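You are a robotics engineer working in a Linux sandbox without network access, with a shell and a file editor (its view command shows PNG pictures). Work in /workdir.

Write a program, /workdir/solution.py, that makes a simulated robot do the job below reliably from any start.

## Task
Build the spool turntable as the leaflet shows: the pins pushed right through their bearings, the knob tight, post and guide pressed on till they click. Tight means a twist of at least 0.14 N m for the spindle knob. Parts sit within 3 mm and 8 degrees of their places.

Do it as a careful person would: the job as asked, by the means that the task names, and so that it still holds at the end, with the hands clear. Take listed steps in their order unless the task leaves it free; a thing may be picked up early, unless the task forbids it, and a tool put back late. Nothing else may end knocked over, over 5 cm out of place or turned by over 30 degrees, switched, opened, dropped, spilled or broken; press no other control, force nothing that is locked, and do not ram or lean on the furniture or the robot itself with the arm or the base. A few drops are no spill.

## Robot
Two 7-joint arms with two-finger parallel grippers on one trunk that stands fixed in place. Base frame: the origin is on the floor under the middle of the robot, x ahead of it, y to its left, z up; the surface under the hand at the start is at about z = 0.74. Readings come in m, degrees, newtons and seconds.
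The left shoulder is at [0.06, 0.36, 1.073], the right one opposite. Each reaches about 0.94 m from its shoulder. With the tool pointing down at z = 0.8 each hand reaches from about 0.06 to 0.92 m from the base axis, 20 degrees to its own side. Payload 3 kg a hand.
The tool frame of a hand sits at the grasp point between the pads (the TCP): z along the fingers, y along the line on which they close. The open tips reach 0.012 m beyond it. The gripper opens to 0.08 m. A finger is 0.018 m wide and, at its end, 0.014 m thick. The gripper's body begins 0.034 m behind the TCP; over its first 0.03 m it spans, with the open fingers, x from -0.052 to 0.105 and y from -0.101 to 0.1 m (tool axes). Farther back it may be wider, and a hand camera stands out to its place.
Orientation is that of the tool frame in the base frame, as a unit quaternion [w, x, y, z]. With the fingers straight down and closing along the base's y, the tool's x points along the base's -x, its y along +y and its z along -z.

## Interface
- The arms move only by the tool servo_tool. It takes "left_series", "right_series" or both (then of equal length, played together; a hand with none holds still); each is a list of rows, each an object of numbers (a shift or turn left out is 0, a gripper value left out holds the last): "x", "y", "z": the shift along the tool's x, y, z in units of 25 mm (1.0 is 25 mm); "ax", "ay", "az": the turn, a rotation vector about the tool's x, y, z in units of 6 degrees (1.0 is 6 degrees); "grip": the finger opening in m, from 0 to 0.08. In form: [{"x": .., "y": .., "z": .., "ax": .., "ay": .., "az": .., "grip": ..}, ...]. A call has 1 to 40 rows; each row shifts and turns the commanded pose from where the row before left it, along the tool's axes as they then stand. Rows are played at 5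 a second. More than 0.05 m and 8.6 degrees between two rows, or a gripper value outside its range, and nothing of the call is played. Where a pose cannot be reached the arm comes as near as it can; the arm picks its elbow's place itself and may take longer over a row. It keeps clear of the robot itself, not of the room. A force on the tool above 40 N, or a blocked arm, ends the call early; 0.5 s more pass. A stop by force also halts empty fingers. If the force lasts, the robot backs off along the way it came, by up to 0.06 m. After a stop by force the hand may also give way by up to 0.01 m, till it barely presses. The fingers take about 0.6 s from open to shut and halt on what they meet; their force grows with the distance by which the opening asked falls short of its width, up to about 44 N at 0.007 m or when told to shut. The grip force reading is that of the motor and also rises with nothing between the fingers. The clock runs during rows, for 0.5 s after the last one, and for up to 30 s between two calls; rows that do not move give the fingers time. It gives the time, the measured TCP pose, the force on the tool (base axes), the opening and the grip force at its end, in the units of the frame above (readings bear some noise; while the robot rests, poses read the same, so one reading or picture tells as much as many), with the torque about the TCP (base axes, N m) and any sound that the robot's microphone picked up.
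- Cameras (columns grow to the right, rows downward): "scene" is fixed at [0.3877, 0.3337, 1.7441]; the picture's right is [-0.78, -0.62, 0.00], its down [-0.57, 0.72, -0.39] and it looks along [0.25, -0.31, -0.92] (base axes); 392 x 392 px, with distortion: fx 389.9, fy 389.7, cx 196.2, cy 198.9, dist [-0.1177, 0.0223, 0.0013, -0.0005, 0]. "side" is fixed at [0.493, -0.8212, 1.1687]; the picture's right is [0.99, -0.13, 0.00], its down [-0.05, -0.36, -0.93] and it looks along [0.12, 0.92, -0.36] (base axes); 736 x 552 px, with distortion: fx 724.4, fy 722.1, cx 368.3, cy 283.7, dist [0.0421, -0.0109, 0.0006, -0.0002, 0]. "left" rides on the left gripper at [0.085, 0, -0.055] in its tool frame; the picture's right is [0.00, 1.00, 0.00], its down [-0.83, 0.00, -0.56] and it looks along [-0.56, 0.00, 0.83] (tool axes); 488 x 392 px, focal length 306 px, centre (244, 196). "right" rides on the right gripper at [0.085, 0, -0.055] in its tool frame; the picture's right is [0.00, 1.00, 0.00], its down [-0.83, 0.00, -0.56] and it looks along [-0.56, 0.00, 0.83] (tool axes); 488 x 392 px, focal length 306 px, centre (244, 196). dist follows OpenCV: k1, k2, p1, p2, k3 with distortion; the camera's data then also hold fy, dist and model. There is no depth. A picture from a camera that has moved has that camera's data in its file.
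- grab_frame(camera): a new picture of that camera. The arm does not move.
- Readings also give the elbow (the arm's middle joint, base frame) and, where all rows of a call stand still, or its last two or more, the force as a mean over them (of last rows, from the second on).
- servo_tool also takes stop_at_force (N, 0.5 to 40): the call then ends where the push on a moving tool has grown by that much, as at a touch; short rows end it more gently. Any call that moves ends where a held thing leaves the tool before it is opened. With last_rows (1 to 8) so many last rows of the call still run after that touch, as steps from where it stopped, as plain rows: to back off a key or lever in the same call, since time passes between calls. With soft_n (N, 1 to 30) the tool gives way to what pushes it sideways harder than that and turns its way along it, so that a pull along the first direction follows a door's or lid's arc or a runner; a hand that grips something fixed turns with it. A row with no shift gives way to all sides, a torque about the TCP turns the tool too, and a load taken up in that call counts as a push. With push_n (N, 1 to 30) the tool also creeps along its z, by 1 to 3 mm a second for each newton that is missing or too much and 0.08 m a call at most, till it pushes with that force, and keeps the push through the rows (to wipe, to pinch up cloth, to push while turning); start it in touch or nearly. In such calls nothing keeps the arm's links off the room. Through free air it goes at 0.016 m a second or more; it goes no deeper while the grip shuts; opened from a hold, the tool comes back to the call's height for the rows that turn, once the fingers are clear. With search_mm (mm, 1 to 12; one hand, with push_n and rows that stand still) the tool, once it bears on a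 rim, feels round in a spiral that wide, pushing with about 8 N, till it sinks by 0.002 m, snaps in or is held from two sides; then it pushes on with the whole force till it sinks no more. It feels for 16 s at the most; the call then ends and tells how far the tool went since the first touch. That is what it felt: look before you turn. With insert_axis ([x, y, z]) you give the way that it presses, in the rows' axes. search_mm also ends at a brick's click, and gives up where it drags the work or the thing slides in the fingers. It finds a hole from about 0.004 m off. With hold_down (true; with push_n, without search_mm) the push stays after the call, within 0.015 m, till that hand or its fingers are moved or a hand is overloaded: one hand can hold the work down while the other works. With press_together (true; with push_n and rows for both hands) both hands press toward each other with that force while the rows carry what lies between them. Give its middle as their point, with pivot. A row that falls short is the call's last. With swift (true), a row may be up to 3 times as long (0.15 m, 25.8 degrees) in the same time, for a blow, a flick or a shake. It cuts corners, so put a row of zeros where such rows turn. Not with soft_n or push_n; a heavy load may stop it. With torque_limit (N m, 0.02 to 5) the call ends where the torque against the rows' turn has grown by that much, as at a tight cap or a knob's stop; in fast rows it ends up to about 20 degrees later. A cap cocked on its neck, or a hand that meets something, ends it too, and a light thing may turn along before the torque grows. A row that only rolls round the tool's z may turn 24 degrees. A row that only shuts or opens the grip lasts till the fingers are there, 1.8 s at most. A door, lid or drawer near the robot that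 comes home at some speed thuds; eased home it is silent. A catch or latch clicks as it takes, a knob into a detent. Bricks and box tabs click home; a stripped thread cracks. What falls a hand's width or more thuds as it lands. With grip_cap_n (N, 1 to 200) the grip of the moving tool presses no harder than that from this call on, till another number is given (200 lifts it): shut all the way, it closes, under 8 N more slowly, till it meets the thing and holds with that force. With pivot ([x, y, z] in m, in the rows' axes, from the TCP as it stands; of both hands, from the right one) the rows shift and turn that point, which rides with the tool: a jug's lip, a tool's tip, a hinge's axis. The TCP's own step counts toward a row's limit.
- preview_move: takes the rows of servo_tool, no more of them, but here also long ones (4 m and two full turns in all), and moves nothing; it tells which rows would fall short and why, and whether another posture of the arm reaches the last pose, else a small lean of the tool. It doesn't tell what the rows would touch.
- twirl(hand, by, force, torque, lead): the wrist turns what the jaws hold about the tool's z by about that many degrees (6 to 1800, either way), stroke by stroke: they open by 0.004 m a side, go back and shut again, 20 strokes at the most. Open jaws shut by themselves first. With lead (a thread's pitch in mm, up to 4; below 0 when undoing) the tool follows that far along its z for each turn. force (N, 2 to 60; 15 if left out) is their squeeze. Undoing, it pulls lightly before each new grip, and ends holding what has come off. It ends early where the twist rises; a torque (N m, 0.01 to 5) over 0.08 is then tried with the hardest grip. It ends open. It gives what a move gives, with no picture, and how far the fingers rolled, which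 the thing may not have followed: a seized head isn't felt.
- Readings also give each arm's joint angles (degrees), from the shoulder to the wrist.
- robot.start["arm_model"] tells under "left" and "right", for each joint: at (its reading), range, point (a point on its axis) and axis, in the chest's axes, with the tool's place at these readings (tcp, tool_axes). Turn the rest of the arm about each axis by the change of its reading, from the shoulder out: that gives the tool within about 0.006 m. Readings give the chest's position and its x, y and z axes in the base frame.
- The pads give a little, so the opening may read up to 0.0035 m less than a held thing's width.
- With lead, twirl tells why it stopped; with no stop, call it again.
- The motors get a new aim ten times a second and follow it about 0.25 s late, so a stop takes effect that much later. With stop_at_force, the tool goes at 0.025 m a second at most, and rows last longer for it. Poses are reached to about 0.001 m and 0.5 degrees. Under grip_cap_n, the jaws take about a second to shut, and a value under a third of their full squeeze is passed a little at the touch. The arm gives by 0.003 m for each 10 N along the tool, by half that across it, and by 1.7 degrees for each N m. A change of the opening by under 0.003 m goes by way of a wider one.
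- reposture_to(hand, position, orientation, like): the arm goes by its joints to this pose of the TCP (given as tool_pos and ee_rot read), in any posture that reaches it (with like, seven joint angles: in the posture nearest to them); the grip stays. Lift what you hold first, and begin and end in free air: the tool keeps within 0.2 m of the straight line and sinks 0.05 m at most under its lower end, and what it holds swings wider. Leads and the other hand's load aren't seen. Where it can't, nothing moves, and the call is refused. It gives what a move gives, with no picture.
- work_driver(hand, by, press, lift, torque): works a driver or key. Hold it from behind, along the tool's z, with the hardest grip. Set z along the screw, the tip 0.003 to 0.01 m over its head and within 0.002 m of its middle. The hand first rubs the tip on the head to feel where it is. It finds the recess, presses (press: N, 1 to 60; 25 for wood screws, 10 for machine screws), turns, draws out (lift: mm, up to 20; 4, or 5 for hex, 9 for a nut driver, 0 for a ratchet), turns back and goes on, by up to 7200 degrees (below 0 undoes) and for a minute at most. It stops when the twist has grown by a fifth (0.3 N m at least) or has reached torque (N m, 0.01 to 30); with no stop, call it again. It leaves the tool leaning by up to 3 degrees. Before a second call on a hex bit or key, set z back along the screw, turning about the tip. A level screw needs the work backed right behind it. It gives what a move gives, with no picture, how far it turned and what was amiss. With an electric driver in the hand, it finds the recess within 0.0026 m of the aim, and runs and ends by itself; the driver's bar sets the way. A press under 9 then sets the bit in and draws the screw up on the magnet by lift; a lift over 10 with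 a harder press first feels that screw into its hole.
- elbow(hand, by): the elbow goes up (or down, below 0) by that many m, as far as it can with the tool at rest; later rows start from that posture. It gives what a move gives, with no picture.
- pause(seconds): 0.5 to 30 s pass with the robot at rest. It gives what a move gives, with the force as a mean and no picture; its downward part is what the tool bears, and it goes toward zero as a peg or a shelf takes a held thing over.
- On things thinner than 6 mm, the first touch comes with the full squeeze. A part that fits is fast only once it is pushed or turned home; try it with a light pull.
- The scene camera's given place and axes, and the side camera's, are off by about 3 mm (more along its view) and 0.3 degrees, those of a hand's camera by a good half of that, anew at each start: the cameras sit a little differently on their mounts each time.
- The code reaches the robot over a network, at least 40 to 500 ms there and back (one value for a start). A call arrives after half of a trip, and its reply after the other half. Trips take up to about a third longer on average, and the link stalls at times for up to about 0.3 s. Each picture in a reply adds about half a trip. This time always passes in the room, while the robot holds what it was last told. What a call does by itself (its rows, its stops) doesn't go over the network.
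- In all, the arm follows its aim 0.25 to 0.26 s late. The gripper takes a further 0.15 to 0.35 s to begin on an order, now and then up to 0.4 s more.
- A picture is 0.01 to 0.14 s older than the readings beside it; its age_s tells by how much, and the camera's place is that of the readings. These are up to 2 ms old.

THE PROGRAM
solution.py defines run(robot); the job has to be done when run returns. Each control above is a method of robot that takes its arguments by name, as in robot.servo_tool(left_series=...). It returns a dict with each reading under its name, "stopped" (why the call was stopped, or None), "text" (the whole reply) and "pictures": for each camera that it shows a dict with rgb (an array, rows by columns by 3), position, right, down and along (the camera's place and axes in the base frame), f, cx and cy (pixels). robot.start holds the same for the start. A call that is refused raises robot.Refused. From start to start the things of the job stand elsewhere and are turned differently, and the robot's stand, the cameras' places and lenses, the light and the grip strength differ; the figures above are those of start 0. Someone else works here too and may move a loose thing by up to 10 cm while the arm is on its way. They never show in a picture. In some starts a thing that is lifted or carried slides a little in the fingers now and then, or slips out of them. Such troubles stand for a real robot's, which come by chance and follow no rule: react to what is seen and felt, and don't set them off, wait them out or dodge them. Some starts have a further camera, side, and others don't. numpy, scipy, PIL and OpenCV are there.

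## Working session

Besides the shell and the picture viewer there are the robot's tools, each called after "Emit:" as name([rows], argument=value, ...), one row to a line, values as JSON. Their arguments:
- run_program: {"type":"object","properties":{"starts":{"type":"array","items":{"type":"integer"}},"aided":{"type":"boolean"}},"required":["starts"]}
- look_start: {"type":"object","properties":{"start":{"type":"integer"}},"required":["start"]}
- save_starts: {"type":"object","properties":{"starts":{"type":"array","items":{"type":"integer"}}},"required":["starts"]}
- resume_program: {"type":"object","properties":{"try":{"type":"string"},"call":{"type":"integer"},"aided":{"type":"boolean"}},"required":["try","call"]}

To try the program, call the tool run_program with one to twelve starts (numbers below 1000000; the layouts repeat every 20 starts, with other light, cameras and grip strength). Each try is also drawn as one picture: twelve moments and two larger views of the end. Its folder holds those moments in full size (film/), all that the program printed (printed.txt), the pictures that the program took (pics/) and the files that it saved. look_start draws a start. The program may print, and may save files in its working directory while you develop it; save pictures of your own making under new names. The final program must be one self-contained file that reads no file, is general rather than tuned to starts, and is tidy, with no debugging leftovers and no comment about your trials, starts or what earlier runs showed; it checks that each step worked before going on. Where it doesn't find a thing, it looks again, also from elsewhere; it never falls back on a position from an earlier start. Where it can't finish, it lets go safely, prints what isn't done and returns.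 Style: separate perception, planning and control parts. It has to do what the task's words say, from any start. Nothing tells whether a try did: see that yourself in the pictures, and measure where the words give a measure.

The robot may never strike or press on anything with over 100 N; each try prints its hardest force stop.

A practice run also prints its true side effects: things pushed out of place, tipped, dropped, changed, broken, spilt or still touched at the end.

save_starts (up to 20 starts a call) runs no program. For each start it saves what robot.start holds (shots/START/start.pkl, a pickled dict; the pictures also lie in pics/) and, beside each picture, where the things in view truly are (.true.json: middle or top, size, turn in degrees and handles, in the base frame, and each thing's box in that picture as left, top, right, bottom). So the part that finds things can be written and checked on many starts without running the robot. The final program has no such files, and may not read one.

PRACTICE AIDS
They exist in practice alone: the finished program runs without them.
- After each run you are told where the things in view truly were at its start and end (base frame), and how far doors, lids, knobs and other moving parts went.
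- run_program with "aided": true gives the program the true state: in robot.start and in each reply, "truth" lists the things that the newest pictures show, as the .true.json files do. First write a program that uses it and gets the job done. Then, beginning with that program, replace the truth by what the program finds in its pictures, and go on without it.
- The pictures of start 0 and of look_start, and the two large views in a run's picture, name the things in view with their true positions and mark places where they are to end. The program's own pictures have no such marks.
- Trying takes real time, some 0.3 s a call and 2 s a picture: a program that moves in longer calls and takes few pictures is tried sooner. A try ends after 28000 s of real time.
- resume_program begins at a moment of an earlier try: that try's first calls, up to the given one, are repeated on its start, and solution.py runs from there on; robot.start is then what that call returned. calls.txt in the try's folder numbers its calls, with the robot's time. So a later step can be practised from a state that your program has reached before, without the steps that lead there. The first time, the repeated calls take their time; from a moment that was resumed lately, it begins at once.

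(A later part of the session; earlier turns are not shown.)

View /workdir/v/a.png

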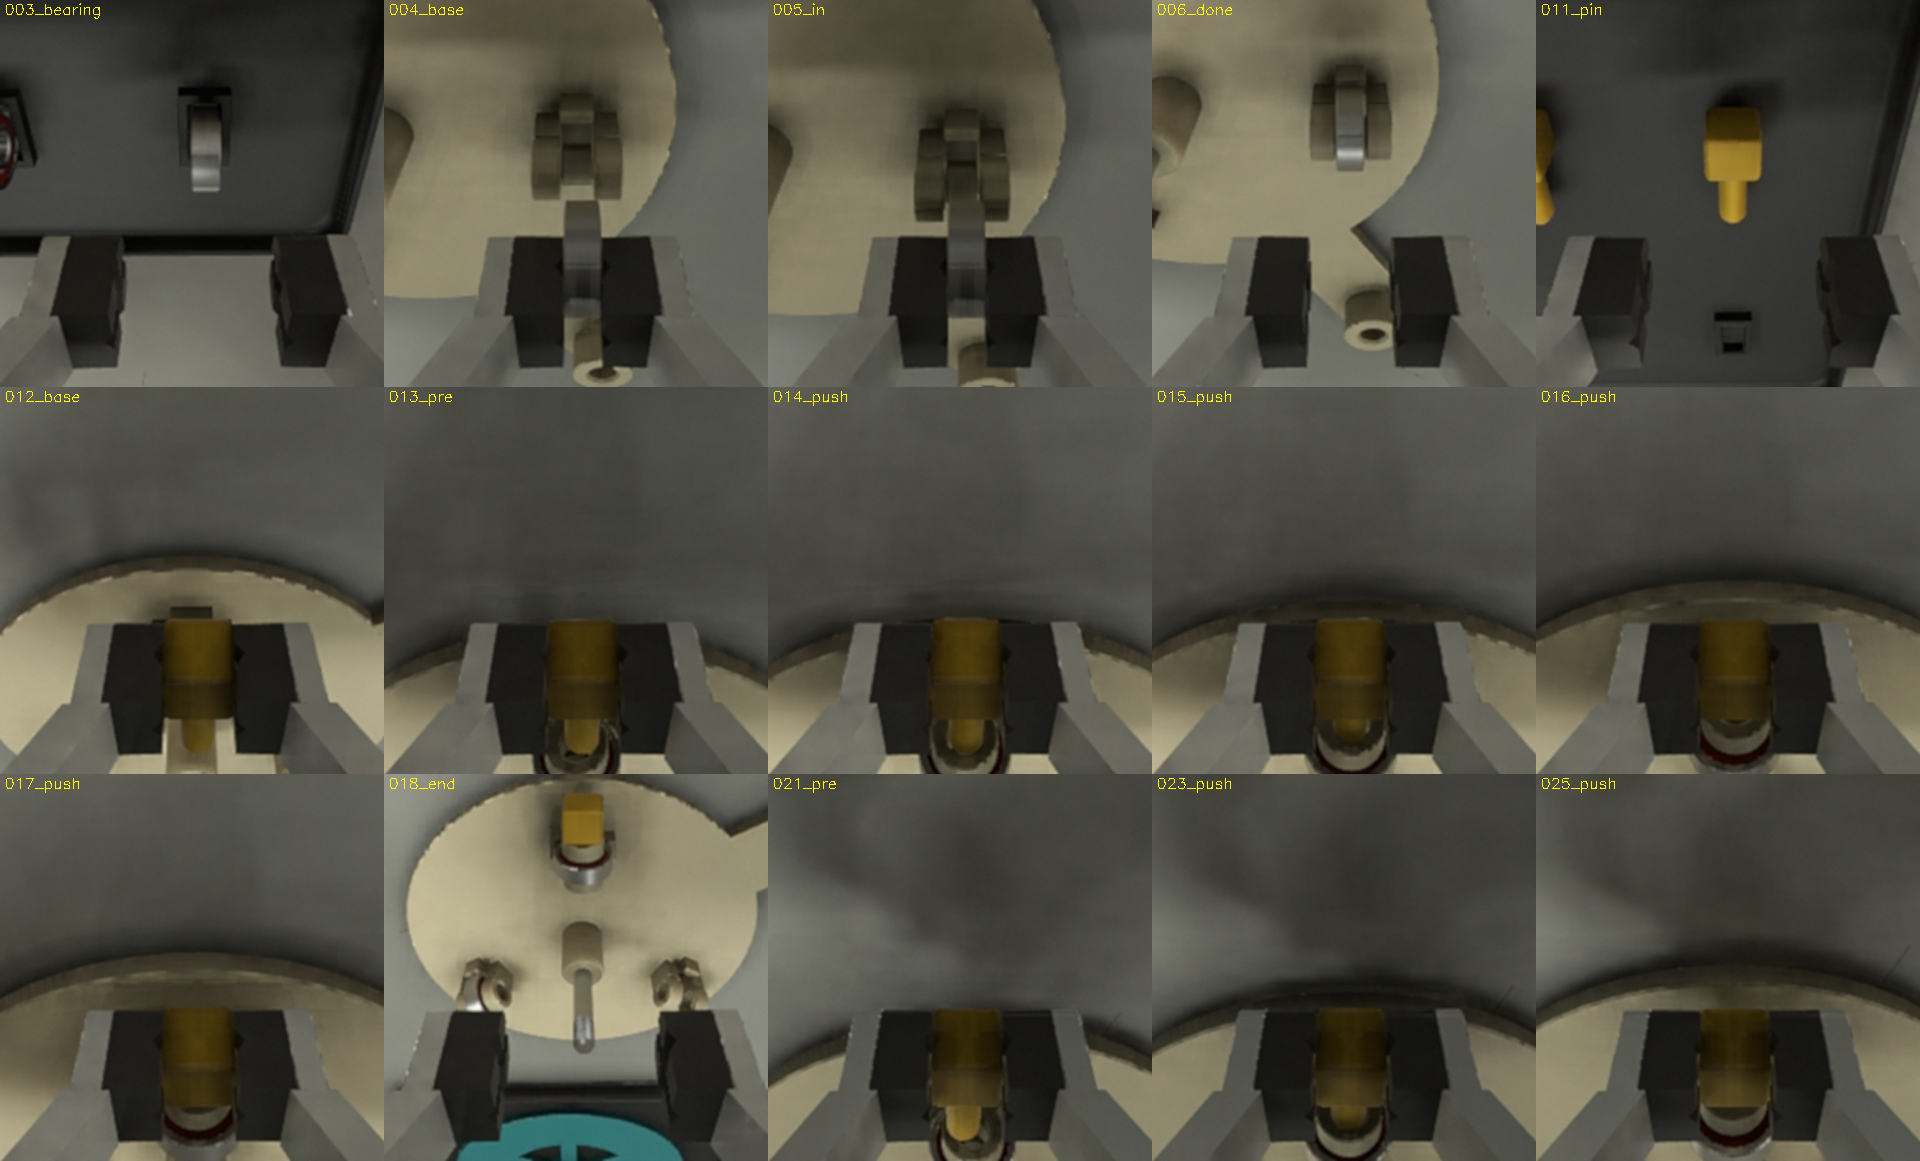

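```bash
cd /workdir; ls . dev dev/src runs; cat dev/src/a_geometry.py dev/src/b_shapes.py
```

```text
.:
__pycache__
dev
pics
runs
shots
solution.py
start0
v

dev:
P_cam.pkl
P_cam2.pkl
P_fing.pkl
P_free.pkl
P_tcp.pkl
a.py
exp_lib.py
lib0.py
m_base.py
m_base2.py
m_fing.py
m_parts.py
meas.py
mk.sh
mont.py
src

dev/src:
a_geometry.py
b_shapes.py
c_camera.py

runs:
002_start1
003_start1
004_start3
004_start5
004_start8
004_start9
005_start3
005_start8
import copy
import functools
import itertools
from dataclasses import dataclass, field

import cv2
import numpy as np
from scipy.spatial.transform import Rotation

MM = 0.001
X, Y, Z = np.eye(3)


# ======================================================================================
# Geometry
# ======================================================================================

def unit(v):
    return v / np.maximum(np.linalg.norm(v, axis=-1, keepdims=True), 1e-12)


def turn(axis, degrees):
    return Rotation.from_rotvec(np.radians(degrees) * np.asarray(axis, float)).as_matrix()


def rotvec(matrix):
    return Rotation.from_matrix(matrix).as_rotvec()


def heading(v):
    return float(np.degrees(np.arctan2(v[1], v[0])))


def wrap(degrees, period=360.0):
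    return (degrees + period / 2) % period - period / 2


def angle_between(a, b):
    return float(np.degrees(np.arccos(np.clip(unit(a) @ unit(b), -1, 1))))


def swing(a, b):
    """The smallest rotation that takes direction a to direction b."""
    axis = np.cross(a, b)
    if np.linalg.norm(axis) < 1e-9:
        axis = np.cross(a, X if abs(unit(a)[0]) < 0.9 else Y)
    return turn(unit(axis), angle_between(a, b))


class Pose:
    """A rigid placement: position p and rotation matrix R."""

    def __init__(self, p=(0, 0, 0), R=None):
        self.p = np.array(p, float)
        self.R = np.eye(3) if R is None else np.array(R, float)

    def __matmul__(self, other):
        return Pose(self.p + self.R @ other.p, self.R @ other.R)

    def __call__(self, points):
        return np.asarray(points, float) @ self.R.T + self.p

    def inv(self):
        return Pose(-self.R.T @ self.p, self.R.T)

    def shifted(self, offset):
        return Pose(self.p + offset, self.R)

    def nudged(self, step):
        """Shifted by step[:3] and turned in place by step[3:] (radians), in the outer axes."""
        return Pose(self.p + step[:3], Rotation.from_rotvec(step[3:]).as_matrix() @ self.R)

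    def toward(self, other, share):
        return self.nudged(share * np.r_[other.p - self.p, rotvec(other.R @ self.R.T)])

    def gap(self, other):
        """Distance (m) and angle (degrees) to another pose."""
        return (float(np.linalg.norm(other.p - self.p)),
                float(np.degrees(np.linalg.norm(rotvec(self.R.T @ other.R)))))

    x = property(lambda self: self.R[:, 0])
    y = property(lambda self: self.R[:, 1])
    z = property(lambda self: self.R[:, 2])


def slab(origin, direction, half):
    """Where rays enter and leave the layer from -half to half."""
    direction = np.where(np.abs(direction) < 1e-12, 1e-12, direction)
    a, b = (-half - origin) / direction, (half - origin) / direction
    return np.minimum(a, b), np.maximum(a, b)


def circle_span(origin, direction, radius):
    """Where rays enter and leave an endless cylinder about z (an empty span if they miss)."""
    a = np.maximum((direction[:, :2] ** 2).sum(1), 1e-15)
    b = (origin[:, :2] * direction[:, :2]).sum(1)
    disc = b * b - a * ((origin[:, :2] ** 2).sum(1) - radius ** 2)
    root = np.sqrt(np.maximum(disc, 0))
    return np.where(disc > 0, (-b - root) / a, 1.0), np.where(disc > 0, (-b + root) / a, -1.0)


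SKIN = 0.15 * MM


def sample_count(length):
    return int(np.clip(2.07 * np.sqrt(length / MM) + 0.17 * length / MM, 3, 140))


def line_samples(a, b):
    n = sample_count(np.linalg.norm(b - a))
    share = (np.arange(n)[:, None] + 1.0) / (n + 1)
    return a + share * (b - a), np.tile(unit(b - a), (n, 1))


class Tube:
    """A cylinder, maybe bored, from low to high along an axis through a point (all in mm)."""

    def __init__(self, radius, low, high, bore=0.0, at=(0, 0, 0), axis=Z, rims=(-1, 1)):
        self.radius, self.bore, self.half = radius * MM, bore * MM, (high - low) / 2 * MM
        self.pose = Pose((np.array(at, float) + axis * (low + high) / 2) * MM, swing(Z, axis))
        self.rims = rims

    def ring(self, radius, side, count):
        a = (np.arange(count) + 0.5) * 2 * np.pi / count
        points = np.c_[radius * np.cos(a), radius * np.sin(a), np.full(count, side * self.half)]
        return points, np.c_[-np.sin(a), np.cos(a), np.zeros(count)]

    def edges(self, eye):
        found = [self.ring(r, side, sample_count(2 * np.pi * r) + 8)
                 for r in (self.radius, self.bore) if r for side in self.rims]
        reach = np.hypot(eye[0], eye[1])
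        if self.half > 1.1 * MM and reach > self.radius:
            for side in (-1, 1):
                a = np.arctan2(eye[1], eye[0]) + side * np.arccos(self.radius / reach)
                flank = self.radius * np.array([np.cos(a), np.sin(a), 0])
                found.append(line_samples(flank - self.half * Z, flank + self.half * Z))
        return found

    def blocks(self, origin, direction, grow):
        near, far = slab(origin[:, 2], direction[:, 2], max(self.half + grow, 1e-6))
        a, b = circle_span(origin, direction, self.radius + grow)
        near, far = np.maximum(np.maximum(near, a), 0), np.minimum(np.minimum(far, b), 1)
        hit = near < far
        if self.bore > max(grow, 0):
            a, b = circle_span(origin, direction, self.bore - grow)
            hit &= ~((a <= near) & (far <= b))
        return hit

    def hull(self):
        return np.vstack([self.ring(self.radius, side, 20)[0] for side in (-1, 1)])


class Box:
    """A block between the given bounds (mm)."""

    def __init__(self, xs, ys, zs):
        bounds = np.sort(np.array([xs, ys, zs], float)) * MM
        self.half = (bounds[:, 1] - bounds[:, 0]) / 2
        self.pose = Pose(bounds.mean(1))

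    def edges(self, eye):
        return [line_samples(a, b) for a, b in itertools.combinations(self.hull(), 2)
                if np.count_nonzero(a != b) == 1]

    def blocks(self, origin, direction, grow):
        near, far = slab(origin, direction, self.half + grow)
        return np.maximum(near.max(1), 0) < np.minimum(far.min(1), 1)

    def hull(self):
        return np.array(list(itertools.product((-1, 1), repeat=3))) * self.half


class Wire:
    """A bare straight edge between two points (mm)."""

    def __init__(self, a, b):
        self.ends, self.pose = np.array([a, b], float) * MM, Pose()

    def edges(self, eye):
        return [line_samples(*self.ends)]

    def blocks(self, origin, direction, grow):
        return np.zeros(len(origin), bool)

    def hull(self):
        return self.ends


def placed(solids, pose):
    """The same solids, moved as a group."""
    for solid in solids:
        solid.pose = pose @ solid.pose
    return solids


class Shape:
    """A rigid body made of tubes and boxes."""

    def __init__(self, solids):
        self.solids = solids
        self.hulls = [s.pose(s.hull()) for s in solids]
        self.points = np.vstack(self.hulls)

    def edges(self, eye):
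        """Points and tangents along all edges and outlines for an eye, in the body's frame."""
        points, tangents = [], []
        for solid in self.solids:
            for p, t in solid.edges(solid.pose.inv()(eye)):
                points.append(solid.pose(p))
                tangents.append(t @ solid.pose.R.T)
        return np.vstack(points), np.vstack(tangents)

    def hides(self, points, eye, grow=-SKIN):
        hidden = np.zeros(len(points), bool)
        for solid in self.solids:
            back = solid.pose.inv()
            local = back(points)
            hidden |= solid.blocks(local, back(eye) - local, grow)
        return hidden


# ======================================================================================
# The kit and the gripper, as shapes (mm). Every part has its own axis along z.
# ======================================================================================

FORK_ANGLES = (60, 180, 300)
FORK_RADIUS = 52.1
AXLE_HEIGHT = 22.0
CHEEK_FACE = 10.5
DISC_TOP = 7.7
SOCKET_RADIUS = 122.05
SOCKET_TOP = 20.8
SPINDLE_TOP = 64.6


def base_solids():
    solids = [Tube(77.9, 0, DISC_TOP, rims=(1,)),
              Wire((77, -15.85, DISC_TOP), (131, -15.85, DISC_TOP)),
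              Wire((77, 15.85, DISC_TOP), (131, 15.85, DISC_TOP)),
              Wire((138, -10, DISC_TOP), (138, 10, DISC_TOP)),
              Tube(10.85, DISC_TOP, SOCKET_TOP, 5.2, at=(SOCKET_RADIUS, 0, 0)),
              Tube(8.85, DISC_TOP, 30.4), Tube(3.8, 30.4, 63.7)]
    for angle in FORK_ANGLES:
        fork = []
        for side in (-1, 1):
            low, high = sorted((FORK_RADIUS + side * 4.1, FORK_RADIUS + side * 10.37))
            fork += [Tube(7.35, low, high, 4.8, at=(0, 0, AXLE_HEIGHT), axis=X),
                     Box((low, high), (-6.35, 6.35), (DISC_TOP, 17)),
                     Box((FORK_RADIUS - 4, FORK_RADIUS + 4), (side * 10, side * 12.45),
                         (DISC_TOP, 15.4))]
        solids += placed(fork, Pose(R=turn(Z, angle)))
    return solids


def knob_solids():
    lobes = [placed([Box((12.6, 14.8), (-2.7, 2.7), (0, 12.9))], Pose(R=turn(Z, a)))[0]
             for a in range(0, 360, 45)]
    return [Tube(13.1, 0, 12.9, 4.15)] + lobes


def platter_solids():
    spokes = [wire for a in range(0, 360, 60) for side in (-4.5, 4.5)
              for wire in placed([Wire((18, side, 4.8), (42, side, 4.8))], Pose(R=turn(Z, a)))]
    return [Tube(80, 0, 4.8, 43, rims=(1,)), Tube(17.9, 13, 20, 12.3, rims=(1,)),
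            Tube(17.9, 4.8, 13, 5.5)] + spokes


SHAPES = {
    "base": Shape(base_solids()),
    "bearing": Shape([Tube(10.85, -3.5, 3.5, 4.25), Tube(9.3, -3.5, 3.5, 5.7)]),
    "pin": Shape([Box((-6.65, 6.65), (-6.65, 6.65), (-6.65, 6.65)), Tube(3.8, 6.65, 27)]),
    "platter": Shape(platter_solids()),
    "collar": Shape([Tube(25.5, 0.3, 13.7, 18.8)]),
    "knob": Shape(knob_solids()),
    "post": Shape([Tube(7.5, 13.3, 49.8), Tube(5, 49.8, 61.8), Tube(5, 1.2, 13.3)]),
    "guide": Shape([Tube(9.4, 0.2, 16.6), Tube(8.85, -3.85, 3.85, 4.6, at=(0, 0, 23.3), axis=X)]),
}


def pad_edges(opening):
    """The straight edges of the finger pads that a hand's camera sees, in the tool frame."""
    wires = []
    for side in (-1, 1):
        def y(outward):
            return side * (opening / MM / 2 + outward)
        wires += [Wire((8.83, y(0.5), 9.1), (8.83, y(5), 9.1)),
                  Wire((8.83, y(5), 9.1), (8.83, y(9.4), 9.1)),
                  Wire((8.83, y(9.4), 9.1), (8.83, y(9.4), -5.8)),
                  Wire((8.83, y(14.3), 9.1), (8.83, y(14.3), -5.8)),
                  Wire((-8.83, y(0), -5.83), (-8.83, y(8), -5.83)),
                  Wire((-8.83, y(0.1), -5.8), (-8.83, y(0.1), 0))]
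    return wires


def finger_shape(opening):
    """The fingers as solids that hide what lies behind them, in the tool frame."""
    half, solids = opening / MM / 2, []
    for side in (-1, 1):
        solids.append(Box((-8.8, 8.8), (side * half, side * (half + 14.3)), (-6, 9.3)))
        solids.append(Box((-5.5, 5.5), (side * half, side * (half + 14.3)), (9, 12)))
        for step in range(4):
            solids.append(Box((-9.3 - step / 2, 9.3 + step / 2),
                              (side * (half + 7.5 + 2.3 * step), side * (half + 17.5 + 3 * step)),
                              (-6 - 4.5 * step, -10.5 - 4.5 * step)))
    return Shape(solids)
```

```bash
cd /workdir; cat dev/src/c_camera.py; cat dev/exp_lib.py; cat dev/mk.sh
```

```text
# ======================================================================================
# Perception: cameras and edge fitting
# ======================================================================================

LOOK = unit(np.array([-0.085, 0, 0.125]))
NOMINAL_MOUNT = Pose((0.085, 0, -0.055), np.array([Y, np.cross(LOOK, Y), LOOK]).T)
DIRECTIONS = 8


def stated_camera(picture):
    axes = np.array([picture["right"], picture["down"], picture["along"]], float).T
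    return Pose(picture["position"], Rotation.from_matrix(axes).as_matrix())


class View:
    """One picture from a hand's camera, with the pose of the tool when it was taken."""

    def __init__(self, picture, mount, opening):
        self.rgb = np.asarray(picture["rgb"])
        self.focal = float(picture["f"])
        self.centre = np.array([picture["cx"], picture["cy"]]) - 0.5
        self.size = np.array(self.rgb.shape[1::-1])
        self.tool = stated_camera(picture) @ NOMINAL_MOUNT.inv()
        self.mount, self.opening = mount, opening
        self.fingers = finger_shape(opening)
        self.smooth = cv2.GaussianBlur(self.rgb.astype(np.float32), (0, 0), 0.6)

    @property
    def camera(self):
        return self.tool @ self.mount

    def project(self, points):
        local = self.camera.inv()(points)
        return local[..., :2] / np.maximum(local[..., 2:], 1e-3) * self.focal + self.centre

    def on_level(self, pixel, height):
        """The point at that height which shows at the pixel."""
        camera = self.camera
        ray = camera.R @ np.r_[(np.asarray(pixel) - self.centre) / self.focal, 1]
        return camera.p + ray * (height - camera.p[2]) / min(ray[2], -1e-3)

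    def shows(self, points, others=()):
        """Which points are in the picture and behind neither the fingers nor other bodies."""
        pixels, eye = self.project(points), self.camera.p
        seen = (pixels > 4).all(1) & (pixels < self.size - 5).all(1)
        for shape, pose, grow in [(self.fingers, self.tool, 0.3 * MM)] + [
                (shape, pose, -SKIN) for shape, pose in others]:
            back = pose.inv()
            seen[seen] = ~shape.hides(back(points[seen]), back(eye), grow)
        return seen

    def visible_edges(self, shape, pose, others=()):
        """Edge points of a body that the picture shows: place, pixel and the edge's normal."""
        eye = pose.inv()(self.camera.p)
        points, tangents = shape.edges(eye)
        keep = ~shape.hides(points, eye)
        keep[keep] = self.shows(pose(points[keep]), others)
        places = pose(points[keep])
        pixels = self.project(places)
        along = unit(self.project(pose(points[keep] + 1e-4 * tangents[keep])) - pixels)
        return places, pixels, np.c_[-along[:, 1], along[:, 0]]

    def nearest_edges(self, pixels, normals, reach):
        """How far along each normal the picture has an edge (pixels), and how strong it is."""
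        steps = np.arange(-reach - 1.5, reach + 1.51, 0.5)
        across = pixels[:, None] + steps[None, :, None] * normals[:, None]
        along = np.c_[-normals[:, 1], normals[:, 0]][:, None]
        profile = 0
        for offset in (-0.8, 0, 0.8):
            grid = (across + offset * along).astype(np.float32)
            profile = profile + cv2.remap(self.smooth, grid[..., 0], grid[..., 1],
                                          cv2.INTER_CUBIC, borderMode=cv2.BORDER_REPLICATE) / 3
        slope = np.linalg.norm(profile[:, 2:] - profile[:, :-2], axis=2)
        before, middle, after, steps = slope[:, :-2], slope[:, 1:-1], slope[:, 2:], steps[2:-2]
        merit = ((middle >= after) & (middle > before)) * np.sqrt(middle) * np.exp(
            -0.5 * (steps / (0.7 * reach)) ** 2)
        best = np.arange(len(pixels)), merit.argmax(1)
        a, b, c = before[best], middle[best], after[best]
        found = merit[best] > 0
        offset = steps[best[1]] + 0.25 * (a - c) / np.minimum(a - 2 * b + c, -1e-6)
        return np.where(found, offset, 0), b * found

    def edge_maps(self):
        """For each direction, how clearly every pixel lies on an edge across it (0 to 1)."""
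        dx = cv2.Sobel(self.smooth, -1, 1, 0, scale=0.125)
        dy = cv2.Sobel(self.smooth, -1, 0, 1, scale=0.125)
        whole = np.sqrt((dx ** 2 + dy ** 2).sum(2)) + 1e-3
        maps = []
        for a in np.arange(DIRECTIONS) * np.pi / DIRECTIONS:
            slope = np.linalg.norm(np.cos(a) * dx + np.sin(a) * dy, axis=2)
            maps.append((slope / whole) ** 4 * slope ** 2 / (slope ** 2 + 8.0 ** 2))
        return np.array(maps, np.float32)

    def best_shift(self, pixels, normals, reach):
        """The shift in the picture that lays edge points on edges best, and how well."""
        span = np.arange(-reach, reach + 1)
        which = np.round(np.arctan2(normals[:, 1], normals[:, 0]) / np.pi * DIRECTIONS)
        cells = np.round(pixels).astype(int)
        columns = np.clip(cells[:, 0, None] + span, 0, self.size[0] - 1)
        rows = np.clip(cells[:, 1, None] + span, 0, self.size[1] - 1)
        merit = self.edge_maps[which.astype(int)[:, None, None] % DIRECTIONS,
                               rows[:, :, None], columns[:, None, :]].mean(0)
        row, column = np.unravel_index(merit.argmax(), merit.shape)
        return np.array([span[column], span[row]], float), float(merit.max())


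def leeway(x, y, z, roll, pitch, yaw, axes=np.eye(3)):
    """Weights that let a fit stray by about so many mm and degrees along the given axes."""
    spread = np.maximum(np.r_[np.array([x, y, z]) * MM, np.radians([roll, pitch, yaw])], 1e-7)
    frame = np.kron(np.eye(2), axes)
    return frame @ np.diag(spread ** -2) @ frame.T


def fit_pose(shape, start, views, weights, reaches=(4, 3, 2, 1.5, 1.5), others=()):
    """Move a body till its edges lie on those of the pictures.

    Gives the pose and the share of the visible edge points that found an edge.
    """
    pose, support = start, 0.0
    for reach in reaches:
        rows, gaps, strengths = [], [], []
        for view in views:
            places, pixels, normals = view.visible_edges(shape, pose, others)
            if len(places) < 8:
                continue
            gap, strength = view.nearest_edges(pixels, normals, reach)
            local = view.camera.inv()(places)
            pull = np.c_[normals, -(normals * local[:, :2]).sum(1) / local[:, 2]]
            pull = (pull * view.focal / local[:, 2:]) @ view.camera.R.T
            rows.append(np.c_[pull, np.cross(places - pose.p, pull)])
            gaps.append(gap)
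            strengths.append(strength)
        if not rows:
            return pose, 0.0
        rows, gaps, strengths = np.vstack(rows), np.concatenate(gaps), np.concatenate(strengths)
        home = np.r_[start.p - pose.p, rotvec(start.R @ pose.R.T)]
        step = np.zeros(6)
        for _ in range(6):
            trust = np.clip((strengths - 2) / 15, 0, 1) / (
                1 + ((gaps - rows @ step) / (0.25 * reach)) ** 2)
            step = np.linalg.solve(rows.T @ (rows * trust[:, None]) + weights,
                                   rows.T @ (trust * gaps) + weights @ home)
        pose = pose.nudged(step)
        support = float(np.mean((np.abs(gaps - rows @ step) < 0.8) & (strengths > 4)))
    return pose, support


def find_mount(views):
    """Where the camera really sits on its gripper, from where its pictures show the pads."""
    lens = Pose(NOMINAL_MOUNT.p)
    pads = Shape(placed(pad_edges(views[0].opening), lens.inv()))
    own = [copy.copy(view) for view in views]
    for view in own:
        view.tool, view.mount, view.fingers = Pose(), NOMINAL_MOUNT, pads
    starts = []
    for view in own:
        tries = []
        for depth in np.arange(-8, 8.1, 1.0) * MM:
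            pose = lens.shifted(depth * unit(-lens.p))
            _, pixels, normals = view.visible_edges(pads, pose)
            shift, merit = view.best_shift(pixels, normals, 28)
            tries.append((merit, pose.shifted(NOMINAL_MOUNT.R[:, :2] @ shift * 0.093 / view.focal)))
        starts.append(max(tries, key=lambda t: t[0])[1])
    weights = leeway(3, 3, 3, 0.1, 0.1, 0.2, NOMINAL_MOUNT.R)
    pose, support = max((fit_pose(pads, start, own, weights, (3, 2, 1.5, 1.5)) for start in starts),
                        key=lambda fit: fit[1])
    return lens @ pose.inv() @ NOMINAL_MOUNT, support

import pickle,sys,time
np.set_printoptions(suppress=True,linewidth=200,precision=1)
DOWN=np.diag([-1.,1,-1])
def down(yaw=0,pitch=0): return turn(Z,yaw)@turn(Y,-pitch)@DOWN
LOG=None
def log(*a):
    global LOG
    LOG=LOG or open('log.txt','w'); print(*a,file=LOG,flush=True)
class H:
    n=0
    def __init__(s,robot,h,state): s.r,s.h,s.st=robot,h,state; s.mount=NOMINAL_MOUNT; s.bias=np.zeros(3); s.aim=s.read()
    def __getitem__(s,k): return s.st['last'][s.h+'_'+k]
    def read(s): q=s['ee_rot']; return Pose(s['tool_pos'],Rotation.from_quat([q[1],q[2],q[3],q[0]]).as_matrix())
    def pose(s): return s.read().shifted(s.bias)
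    def note(s,r):
        s.st['last']=r
        x=[l for l in r['text'].split('\n') if not l.startswith(('left_','right_','chest','time_s','left joints','right joints'))]
        if x: log('   >>',x)
    def servo(s,rows,**k):
        for i in range(0,len(rows),40):
            r=s.r.servo_tool(**{s.h+'_series':rows[i:i+40]},**k); s.note(r)
            if r['stopped']: break
        if r['stopped'] or 'push_n' in k or 'soft_n' in k: s.aim=s.read()
        return r
    def go(s,T,step=0.04,grip=None,still=0,**k):
        t=T.shifted(-s.bias); d,a=s.aim.gap(t); n=max(1,int(np.ceil(max(d/step,a/8)))); rows=[]; prev=s.aim
        for i in range(n):
            nx=s.aim.toward(t,(i+1)/n); e=prev.inv()@nx; prev=nx
            rows.append(dict(zip(('x','y','z','ax','ay','az'),map(float,np.r_[e.p/0.025,np.degrees(rotvec(e.R))/6]))))
        if grip is not None: rows[0]['grip']=grip
        s.aim=t; r=s.servo(rows+[{}]*still,**k); m=s.pose()
        log('go',s.h,T.p/MM,'err',(m.p-T.p)/MM,np.degrees(rotvec(m.R@T.R.T)),'F',r.get(s.h+'_mean force',s['wrist_force']),'t',r['time_s'])
        return r
    def grip(s,w,**k): s.servo([dict(grip=w)],**k); log('grip',w,s['width'],s['grasp_force'])
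    def look(s,name=''):
        r=s.r.grab_frame(camera=s.h); p=r['pictures'][s.h]; H.n+=1; f=f'{H.n:03d}_{name}'
        cv2.imwrite(f+'.png',p['rgb'][:,:,::-1]); v=View(p,s.mount,s['width']); pickle.dump((p,s.mount.p,s.mount.R,s['width'],r.get('truth')),open(f+'.pkl','wb'))
        s.bias=v.tool.p-s.read().p; s.truth=r.get('truth'); return v
    def show(s,*names):
        for t in s.truth:
            if any(n in t['name'] for n in names): log('   truth',t['name'],t['centre'],t['yaw'],t['tilt'],t['foot_top_z'])
def setup(robot):
    st=dict(last=robot.start); L,R=H(robot,'left',st),H(robot,'right',st)
    return L,R
def tposes(truth):
    T={}
    for t in truth:
        n=t['name'].split()[-1]
        if 'yaw' not in t: continue
        c=np.array(t['centre']); Rz=turn(Z,t['yaw']); foot=np.r_[c[:2],t['foot_top_z'][0]]
        if n=='base': P=Pose(foot-Rz@[.030,0,0],Rz)
        elif n=='pin': P=Pose(c+Rz@[.0105,0,0],Rz@turn(Y,-90))
        elif n=='bearing': P=Pose(c,Rz@turn(X,t['tilt'])); n='bearing' if t['tilt']>45 else 'flat'
        elif n=='knob': P=Pose(foot,turn(Z,t['yaw']+9))
        else: P=Pose(foot,Rz)
        T.setdefault(n,[]).append(P)
    return T
def refit(h,name,P,w=(4,4,1,.01,.01,3),others=(),v=None):
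    v=v or h.look(name); Q,s=fit_pose(SHAPES[name],P,[v],leeway(*w),(8,5,3,2,1.5,1.5),others)
    log('fit',name,Q.p/MM,'d',(Q.p-P.p)/MM,np.degrees(rotvec(Q.R@P.R.T)),round(s,2)); return Q
def calib(h):
    v=h.look('cal'); h.mount,s=find_mount([v]); log('mount',(h.mount.p-NOMINAL_MOUNT.p)/MM,s)
#!/bin/bash
# mk.sh: experiment build; the script body comes on stdin
cd /workdir/dev; cat src/a_geometry.py src/b_shapes.py src/c_camera.py exp_lib.py - > ../solution.py; python3 -m py_compile ../solution.py
```

```bash
cd /workdir; sed -n '/^def calib/,$p' solution.py | tail -n +3; cut -c1-170 runs/005_start8/log.txt | head -90
```

```text
def run(robot):
    L,R=setup(robot); T=tposes(robot.start['truth']); B=T['base'][0]
    R.go(Pose([0.42,-0.35,1.0],down()))
    L.go(Pose(B.p+[-0.04,0,0.14],down())); calib(L); B=refit(L,'base',B,(4,4,4,.01,.01,3))
    forks=sorted(FORK_ANGLES,key=lambda a:abs(wrap(heading(B.x)+a+180+40)))[:2]
    for i,a in enumerate(forks):
        P=T['bearing'][i]; yaw=wrap(heading(P.z)+90,180)
        L.go(Pose(P.p+[0,0,0.1],down(yaw)),grip=0.03)
        L.go(Pose(P.p+[0,0,0.045],down(yaw))); P=refit(L,'bearing',P,(4,4,.1,.01,.01,.5))
        G=Pose(P.p+[0,0,0.011],down(yaw)); L.go(G,0.01); L.grip(0,grip_cap_n=20); G=L.pose()
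        L.go(G.shifted([0,0,0.1]),0.02)
        F=B@Pose(R=turn(Z,a))@Pose([FORK_RADIUS*MM,0,AXLE_HEIGHT*MM]); yaw=wrap(heading(F.y)+30,180)-30
        L.go(Pose(F.p+[0,0,0.1],down(yaw))); L.go(Pose(F.p+[0,0,0.036],down(yaw)),0.02)
        B=refit(L,'base',B); L.show('bearing','base'); F=B@Pose(R=turn(Z,a))@Pose([FORK_RADIUS*MM,0,AXLE_HEIGHT*MM])
        L.go(Pose(F.p+[0,0,0.033],down(yaw)))
        L.go(Pose(F.p+[0,0,0.0205],down(yaw)),0.001,stop_at_force=3); L.look('in')
        L.grip(0.016); L.go(Pose(F.p+[0,0,0.05],down(yaw)),0.01); L.look('done'); L.show('bearing','base')
        L.go(Pose(F.p+[0,0,0.1],down(yaw)))
    for i,a in enumerate(forks):
        P=T['pin'][i]; yaw=heading(P.z)
        L.go(Pose(P.p+[0,0,0.1],down(yaw)),grip=0.034)
        L.go(Pose(P.p+[0,0,0.045],down(yaw))); P=refit(L,'pin',P,(4,4,.1,.01,.01,2)); yaw=heading(P.z)
        G=Pose(P.p+[0,0,0.0065]-0.003*P.z,down(yaw)); L.go(G,0.01); L.grip(0,grip_cap_n=200); G=L.pose(); held=G.inv()@P; log('held',held.p/MM); held.p[1]=0
        L.go(G.shifted([0,0,0.1]),0.02)
        def at(r,z=0):
            F=B@Pose(R=turn(Z,a)); Rr=down(heading(-F.x)); return Pose(F([(FORK_RADIUS+CHEEK_FACE+7+r)*MM,0,(AXLE_HEIGHT+z)*MM])-Rr@held.p,Rr)
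        L.go(at(26,90)); L.go(at(26,25)); B=refit(L,'base',B); L.go(at(26),0.01); v=L.look('pre'); B=refit(L,'base',B,v=v); refit(L,'pin',v.tool@held,(1,1,1,1,1,1),v=v);L.show('pin','base')
        L.go(at(24))
        for r in (18,12,6,0):
            L.go(at(r),0.001,still=5); v=L.look('push'); refit(L,'base',B,v=v); L.show('base')
        L.grip(0.03); L.go(at(0,90),0.01); L.look('end'); L.show('pin','base','bearing')
go right [ 420. -350. 1000.] err [1.1 1.5 1.2] [ 0.2 -0.1  0. ] F [-0.1, 1.2, -0.1] t 2.4
go left [419.  75. 880.] err [-0.8 -1.8  0. ] [0.1 0.1 0. ] F [0.5, 0.1, 0.5] t 5.2
mount [ 1.3 -1.2 -1.5] 0.9761904761904762
fit base [460.3  74.  737.2] d [ 1.3 -1.  -2.8] [0. 0. 2.] 0.08
go left [614. 486. 857.] err [ 0.9 -2.3  0.7] [-0.2  0.   0.2] F [0.0, -0.5, 0.4] t 8.8
go left [614. 486. 802.] err [ 0.8 -0.9  2.7] [-0.1 -0.1  0.2] F [0.4, 0.1, 0.0] t 9.9
fit bearing [614.2 485.  757. ] d [ 0.2 -1.   0. ] [-0.   0.   0.2] 0.9
go left [614.2 485.  768. ] err [ 0.5 -0.6  0.4] [-0.1 -0.1  0.3] F [-0.5, 1.0, 1.1] t 11.5
grip 0 0.0069 24.1
go left [614.8 484.6 868.3] err [0.  0.  0.7] [0. 0. 0.] F [-0.3, 0.1, -0.6] t 15.2
go left [413.5  96.8 859.2] err [-1.  -0.8 -0.6] [ 0.1 -0.1 -0. ] F [-0.6, -0.7, -0.3] t 18.9
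go left [413.5  96.8 795.2] err [-0.3 -1.1  0.5] [ 0.1 -0.1  0.2] F [0.2, -0.7, -1.0] t 20.3
fit base [459.9  71.2 735.8] d [-0.4 -2.8 -1.3] [-0.   0.  -1.3] 0.04
   truth turntable base [0.534, 0.087, 0.772] 97.0 0 [0.74, 0.805]
   truth ball bearing [0.414, 0.098, 0.785] -115.0 90 [0.772, 0.797]
   truth ball bearing [0.613, 0.431, 0.757] -1.0 90 [0.745, 0.769]
   truth ball bearing [0.611, 0.376, 0.757] -1.0 90 [0.745, 0.769]
   truth ball bearing [0.564, 0.337, 0.749] -91.0 0 [0.746, 0.753]
   truth bearing tray [0.553, 0.387, 0.748] -91.0 0 [0.74, 0.756]
go left [413.6  95.  790.8] err [ 0.3 -0.3  0.1] [ 0.1 -0.1  0.2] F [0.2, 0.3, -0.3] t 21.5
go left [413.6  95.  778.3] err [ 0.9 -0.7  0. ] [ 0.1 -0.1  0.2] F [-0.2, -0.2, 0.0] t 24.8
grip 0.016 0.0158 0.0
go left [413.6  95.  807.8] err [ 0.9 -0.  -0.2] [ 0.1 -0.1  0.2] F [-0.2, -0.5, 0.0] t 27.5
   truth turntable base [0.534, 0.087, 0.772] 97.0 0 [0.74, 0.805]
   truth ball bearing [0.421, 0.092, 0.743] 162.0 0 [0.74, 0.747]
   truth ball bearing [0.613, 0.431, 0.757] -1.0 90 [0.745, 0.769]
   truth ball bearing [0.611, 0.376, 0.757] -1.0 90 [0.745, 0.769]
   truth ball bearing [0.564, 0.337, 0.749] -91.0 0 [0.746, 0.753]
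   truth bearing tray [0.553, 0.387, 0.748] -91.0 0 [0.74, 0.756]
go left [413.6  95.  857.8] err [-1.   0.1 -1.9] [ 0.1 -0.1  0.2] F [0.0, -0.2, 0.5] t 28.7
go left [613. 431. 857.] err [ 0.1 -0.2 -1.9] [0.1 0.1 0.3] F [-0.1, -1.6, 0.6] t 32.5
go left [613. 431. 802.] err [ 0.7 -0.9 -1.4] [0.2 0.2 0.2] F [-0.8, 0.9, -0.7] t 33.5
fit bearing [612.9 430.  757. ] d [-0.1 -1.  -0. ] [-0.   0.   0.2] 0.94
go left [612.9 430.  768. ] err [ 0.6 -1.   0.5] [0.2 0.1 0.2] F [-0.1, -0.4, 0.1] t 35.2
grip 0 0.0069 19.0
go left [613.4 429.1 868.6] err [-0.6  0.5  0.4] [0. 0. 0.] F [0.9, 0.2, -0.7] t 38.8
go left [503.7  99.3 857.8] err [ 0.6 -0.3 -2. ] [-0.1 -0.1  0.1] F [1.0, 0.7, -0.2] t 41.3
go left [503.7  99.3 793.8] err [ 0.3  0.2 -1.2] [-0.2 -0.  -0.1] F [-0.3, 0.0, -0.3] t 42.8
fit base [460.5  72.6 737.2] d [0.7 1.4 1.3] [-0.  -0.  -1.1] 0.12
   truth turntable base [0.534, 0.087, 0.772] 97.0 0 [0.74, 0.805]
   truth ball bearing [0.421, 0.092, 0.743] 162.0 0 [0.74, 0.747]
   truth ball bearing [0.504, 0.101, 0.781] -55.0 90 [0.768, 0.794]
   truth ball bearing [0.611, 0.376, 0.757] -1.0 90 [0.745, 0.769]
   truth ball bearing [0.564, 0.337, 0.749] -91.0 0 [0.746, 0.753]
   truth bearing tray [0.553, 0.387, 0.748] -91.0 0 [0.74, 0.756]
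go left [504.9  99.9 792.2] err [-0.4  0.7 -0.6] [-0.2 -0.  -0.1] F [0.4, -0.2, -0.7] t 43.9
go left [504.9  99.9 779.7] err [ 0.8 -0.1 -0.3] [-0.1  0.1 -0.1] F [-1.2, -0.3, 0.8] t 47.1
grip 0.016 0.0158 0.1
go left [504.9  99.9 809.2] err [ 0.4 -0.1 -1.1] [-0.1  0.1 -0.1] F [0.5, 0.8, -0.3] t 49.6
   truth turntable base [0.534, 0.087, 0.772] 97.0 0 [0.74, 0.805]
   truth ball bearing [0.421, 0.092, 0.743] 162.0 0 [0.74, 0.747]
   truth ball bearing [0.505, 0.101, 0.759] -57.0 90 [0.746, 0.772]
   truth ball bearing [0.611, 0.376, 0.757] -1.0 90 [0.745, 0.769]
   truth ball bearing [0.564, 0.337, 0.749] -91.0 0 [0.746, 0.753]
   truth bearing tray [0.553, 0.387, 0.748] -91.0 0 [0.74, 0.756]
go left [504.9  99.9 859.2] err [ 0.3 -0.  -0.5] [-0.1  0.1 -0.1] F [-0.2, -0.3, 0.3] t 51.0
go left [513.5 488.2 853. ] err [-2.6  0.5 -1. ] [ 0.1 -0.1  0.2] F [0.1, -0.5, -0.5] t 53.6
go left [513.5 488.2 798. ] err [-1.1  0.1 -1.2] [ 0.2 -0.   0.1] F [-1.1, 0.4, -0.7] t 54.6
fit pin [513.9 487.1 753. ] d [ 0.4 -1.1 -0. ] [ 0.   0.  -0.1] 0.86
go left [510.9 487.2 759.5] err [-0.4 -0.5 -0.9] [ 0.2 -0.1  0.2] F [-0.5, -0.8, 0.0] t 56.3
grip 0 0.0136 25.2
held [-3.4  0.5  5.7]
go left [510.5 486.7 858.7] err [-0.9 -0.5 -0.9] [0. 0. 0.] F [0.6, 1.1, 0.5] t 59.4
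go left [373.4 119.5 854.8] err [0.3 0.2 0.6] [ 0.1 -0.   0.2] F [-0.8, 0.1, -0.6] t 62.8
go left [373.4 119.5 789.8] err [-1.8 -0.5 -0.3] [ 0.1 -0.1  0.2] F [0.2, -0.7, 0.3] t 64.0
fit base [458.4  71.8 737.4] d [-2.2 -0.8  0.2] [-0.  -0.  -0.3] 0.14
go left [371.5 119.2 765. ] err [-1.4 -2.  -0.7] [ 0.1 -0.   0. ] F [0.7, 0.1, -0.5] t 66.3
fit base [456.6  69.8 736.9] d [-1.8 -2.  -0.5] [ 0.  -0.  -1.9] 0.24
fit pin [373.4 115.3 759. ] d [ 0.5 -0.3  0.3] [-0.2 -0.1  0. ] 0.7
   truth turntable base [0.534, 0.087, 0.772] 97.0 0 [0.74, 0.805]
   truth axle pin [0.382, 0.111, 0.759] 177.0 90 [0.752, 0.766]
   truth axle pin [0.523, 0.433, 0.753] 179.0 90 [0.746, 0.76]
   truth axle pin [0.521, 0.378, 0.753] 179.0 90 [0.746, 0.76]
   truth spindle knob [0.544, -0.386, 0.746] -173.0 0 [0.74, 0.753]
go left [373.1 119.1 764.6] err [-0.3 -2.  -0.1] [ 0.1 -0.   0.1] F [0.3, 0.7, 0.0] t 67.5
go left [378.2 116.1 764.6] err [ 0.4 -0.7 -0.4] [ 0.1 -0.   0.1] F [-0.16, -0.1, -0.14] t 70.5
fit base [458.3  70.7 736.9] d [1.7 0.9 0. ] [0.  0.  1.3] 0.15
   truth turntable base [0.534, 0.087, 0.772] 97.0 0 [0.74, 0.805]
go left [383.4 113.  764.6] err [ 0.3 -1.4  0.2] [ 0.1 -0.   0.1] F [-0.01, -0.03, -0.06] t 73.9
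fit base [457.4  70.2 736.9] d [ 0.8  0.4 -0. ] [0.  0.  0.7] 0.15
   truth turntable base [0.534, 0.087, 0.772] 97.0 0 [0.74, 0.805]
go left [388.6 110.  764.6] err [ 0.3 -1.7  0.2] [ 0.1 -0.   0.1] F [0.19, 0.17, -0.12] t 77.2
fit base [456.3  70.  737.3] d [-0.3  0.2  0.4] [ 0.  -0.   1.4] 0.18
   truth turntable base [0.534, 0.087, 0.772] 97.0 0 [0.74, 0.805]
go left [393.7 106.9 764.6] err [ 1.1 -1.2  0.2] [ 0.1 -0.   0.1] F [-0.01, -0.17, 0.01] t 80.4
fit base [454.9  72.4 737.4] d [-1.7  2.6  0.5] [ 0.  -0.   1.6] 0.17
   truth turntable base [0.534, 0.087, 0.772] 97.0 0 [0.74, 0.805]
grip 0.03 0.0306 0.1
go left [393.7 106.9 854.6] err [ 0.4 -1.8 -0.6] [ 0.1 -0.   0.1] F [-0.2, 0.5, 0.6] t 84.3
   truth turntable base [0.534, 0.087, 0.772] 97.0 0 [0.74, 0.805]
```

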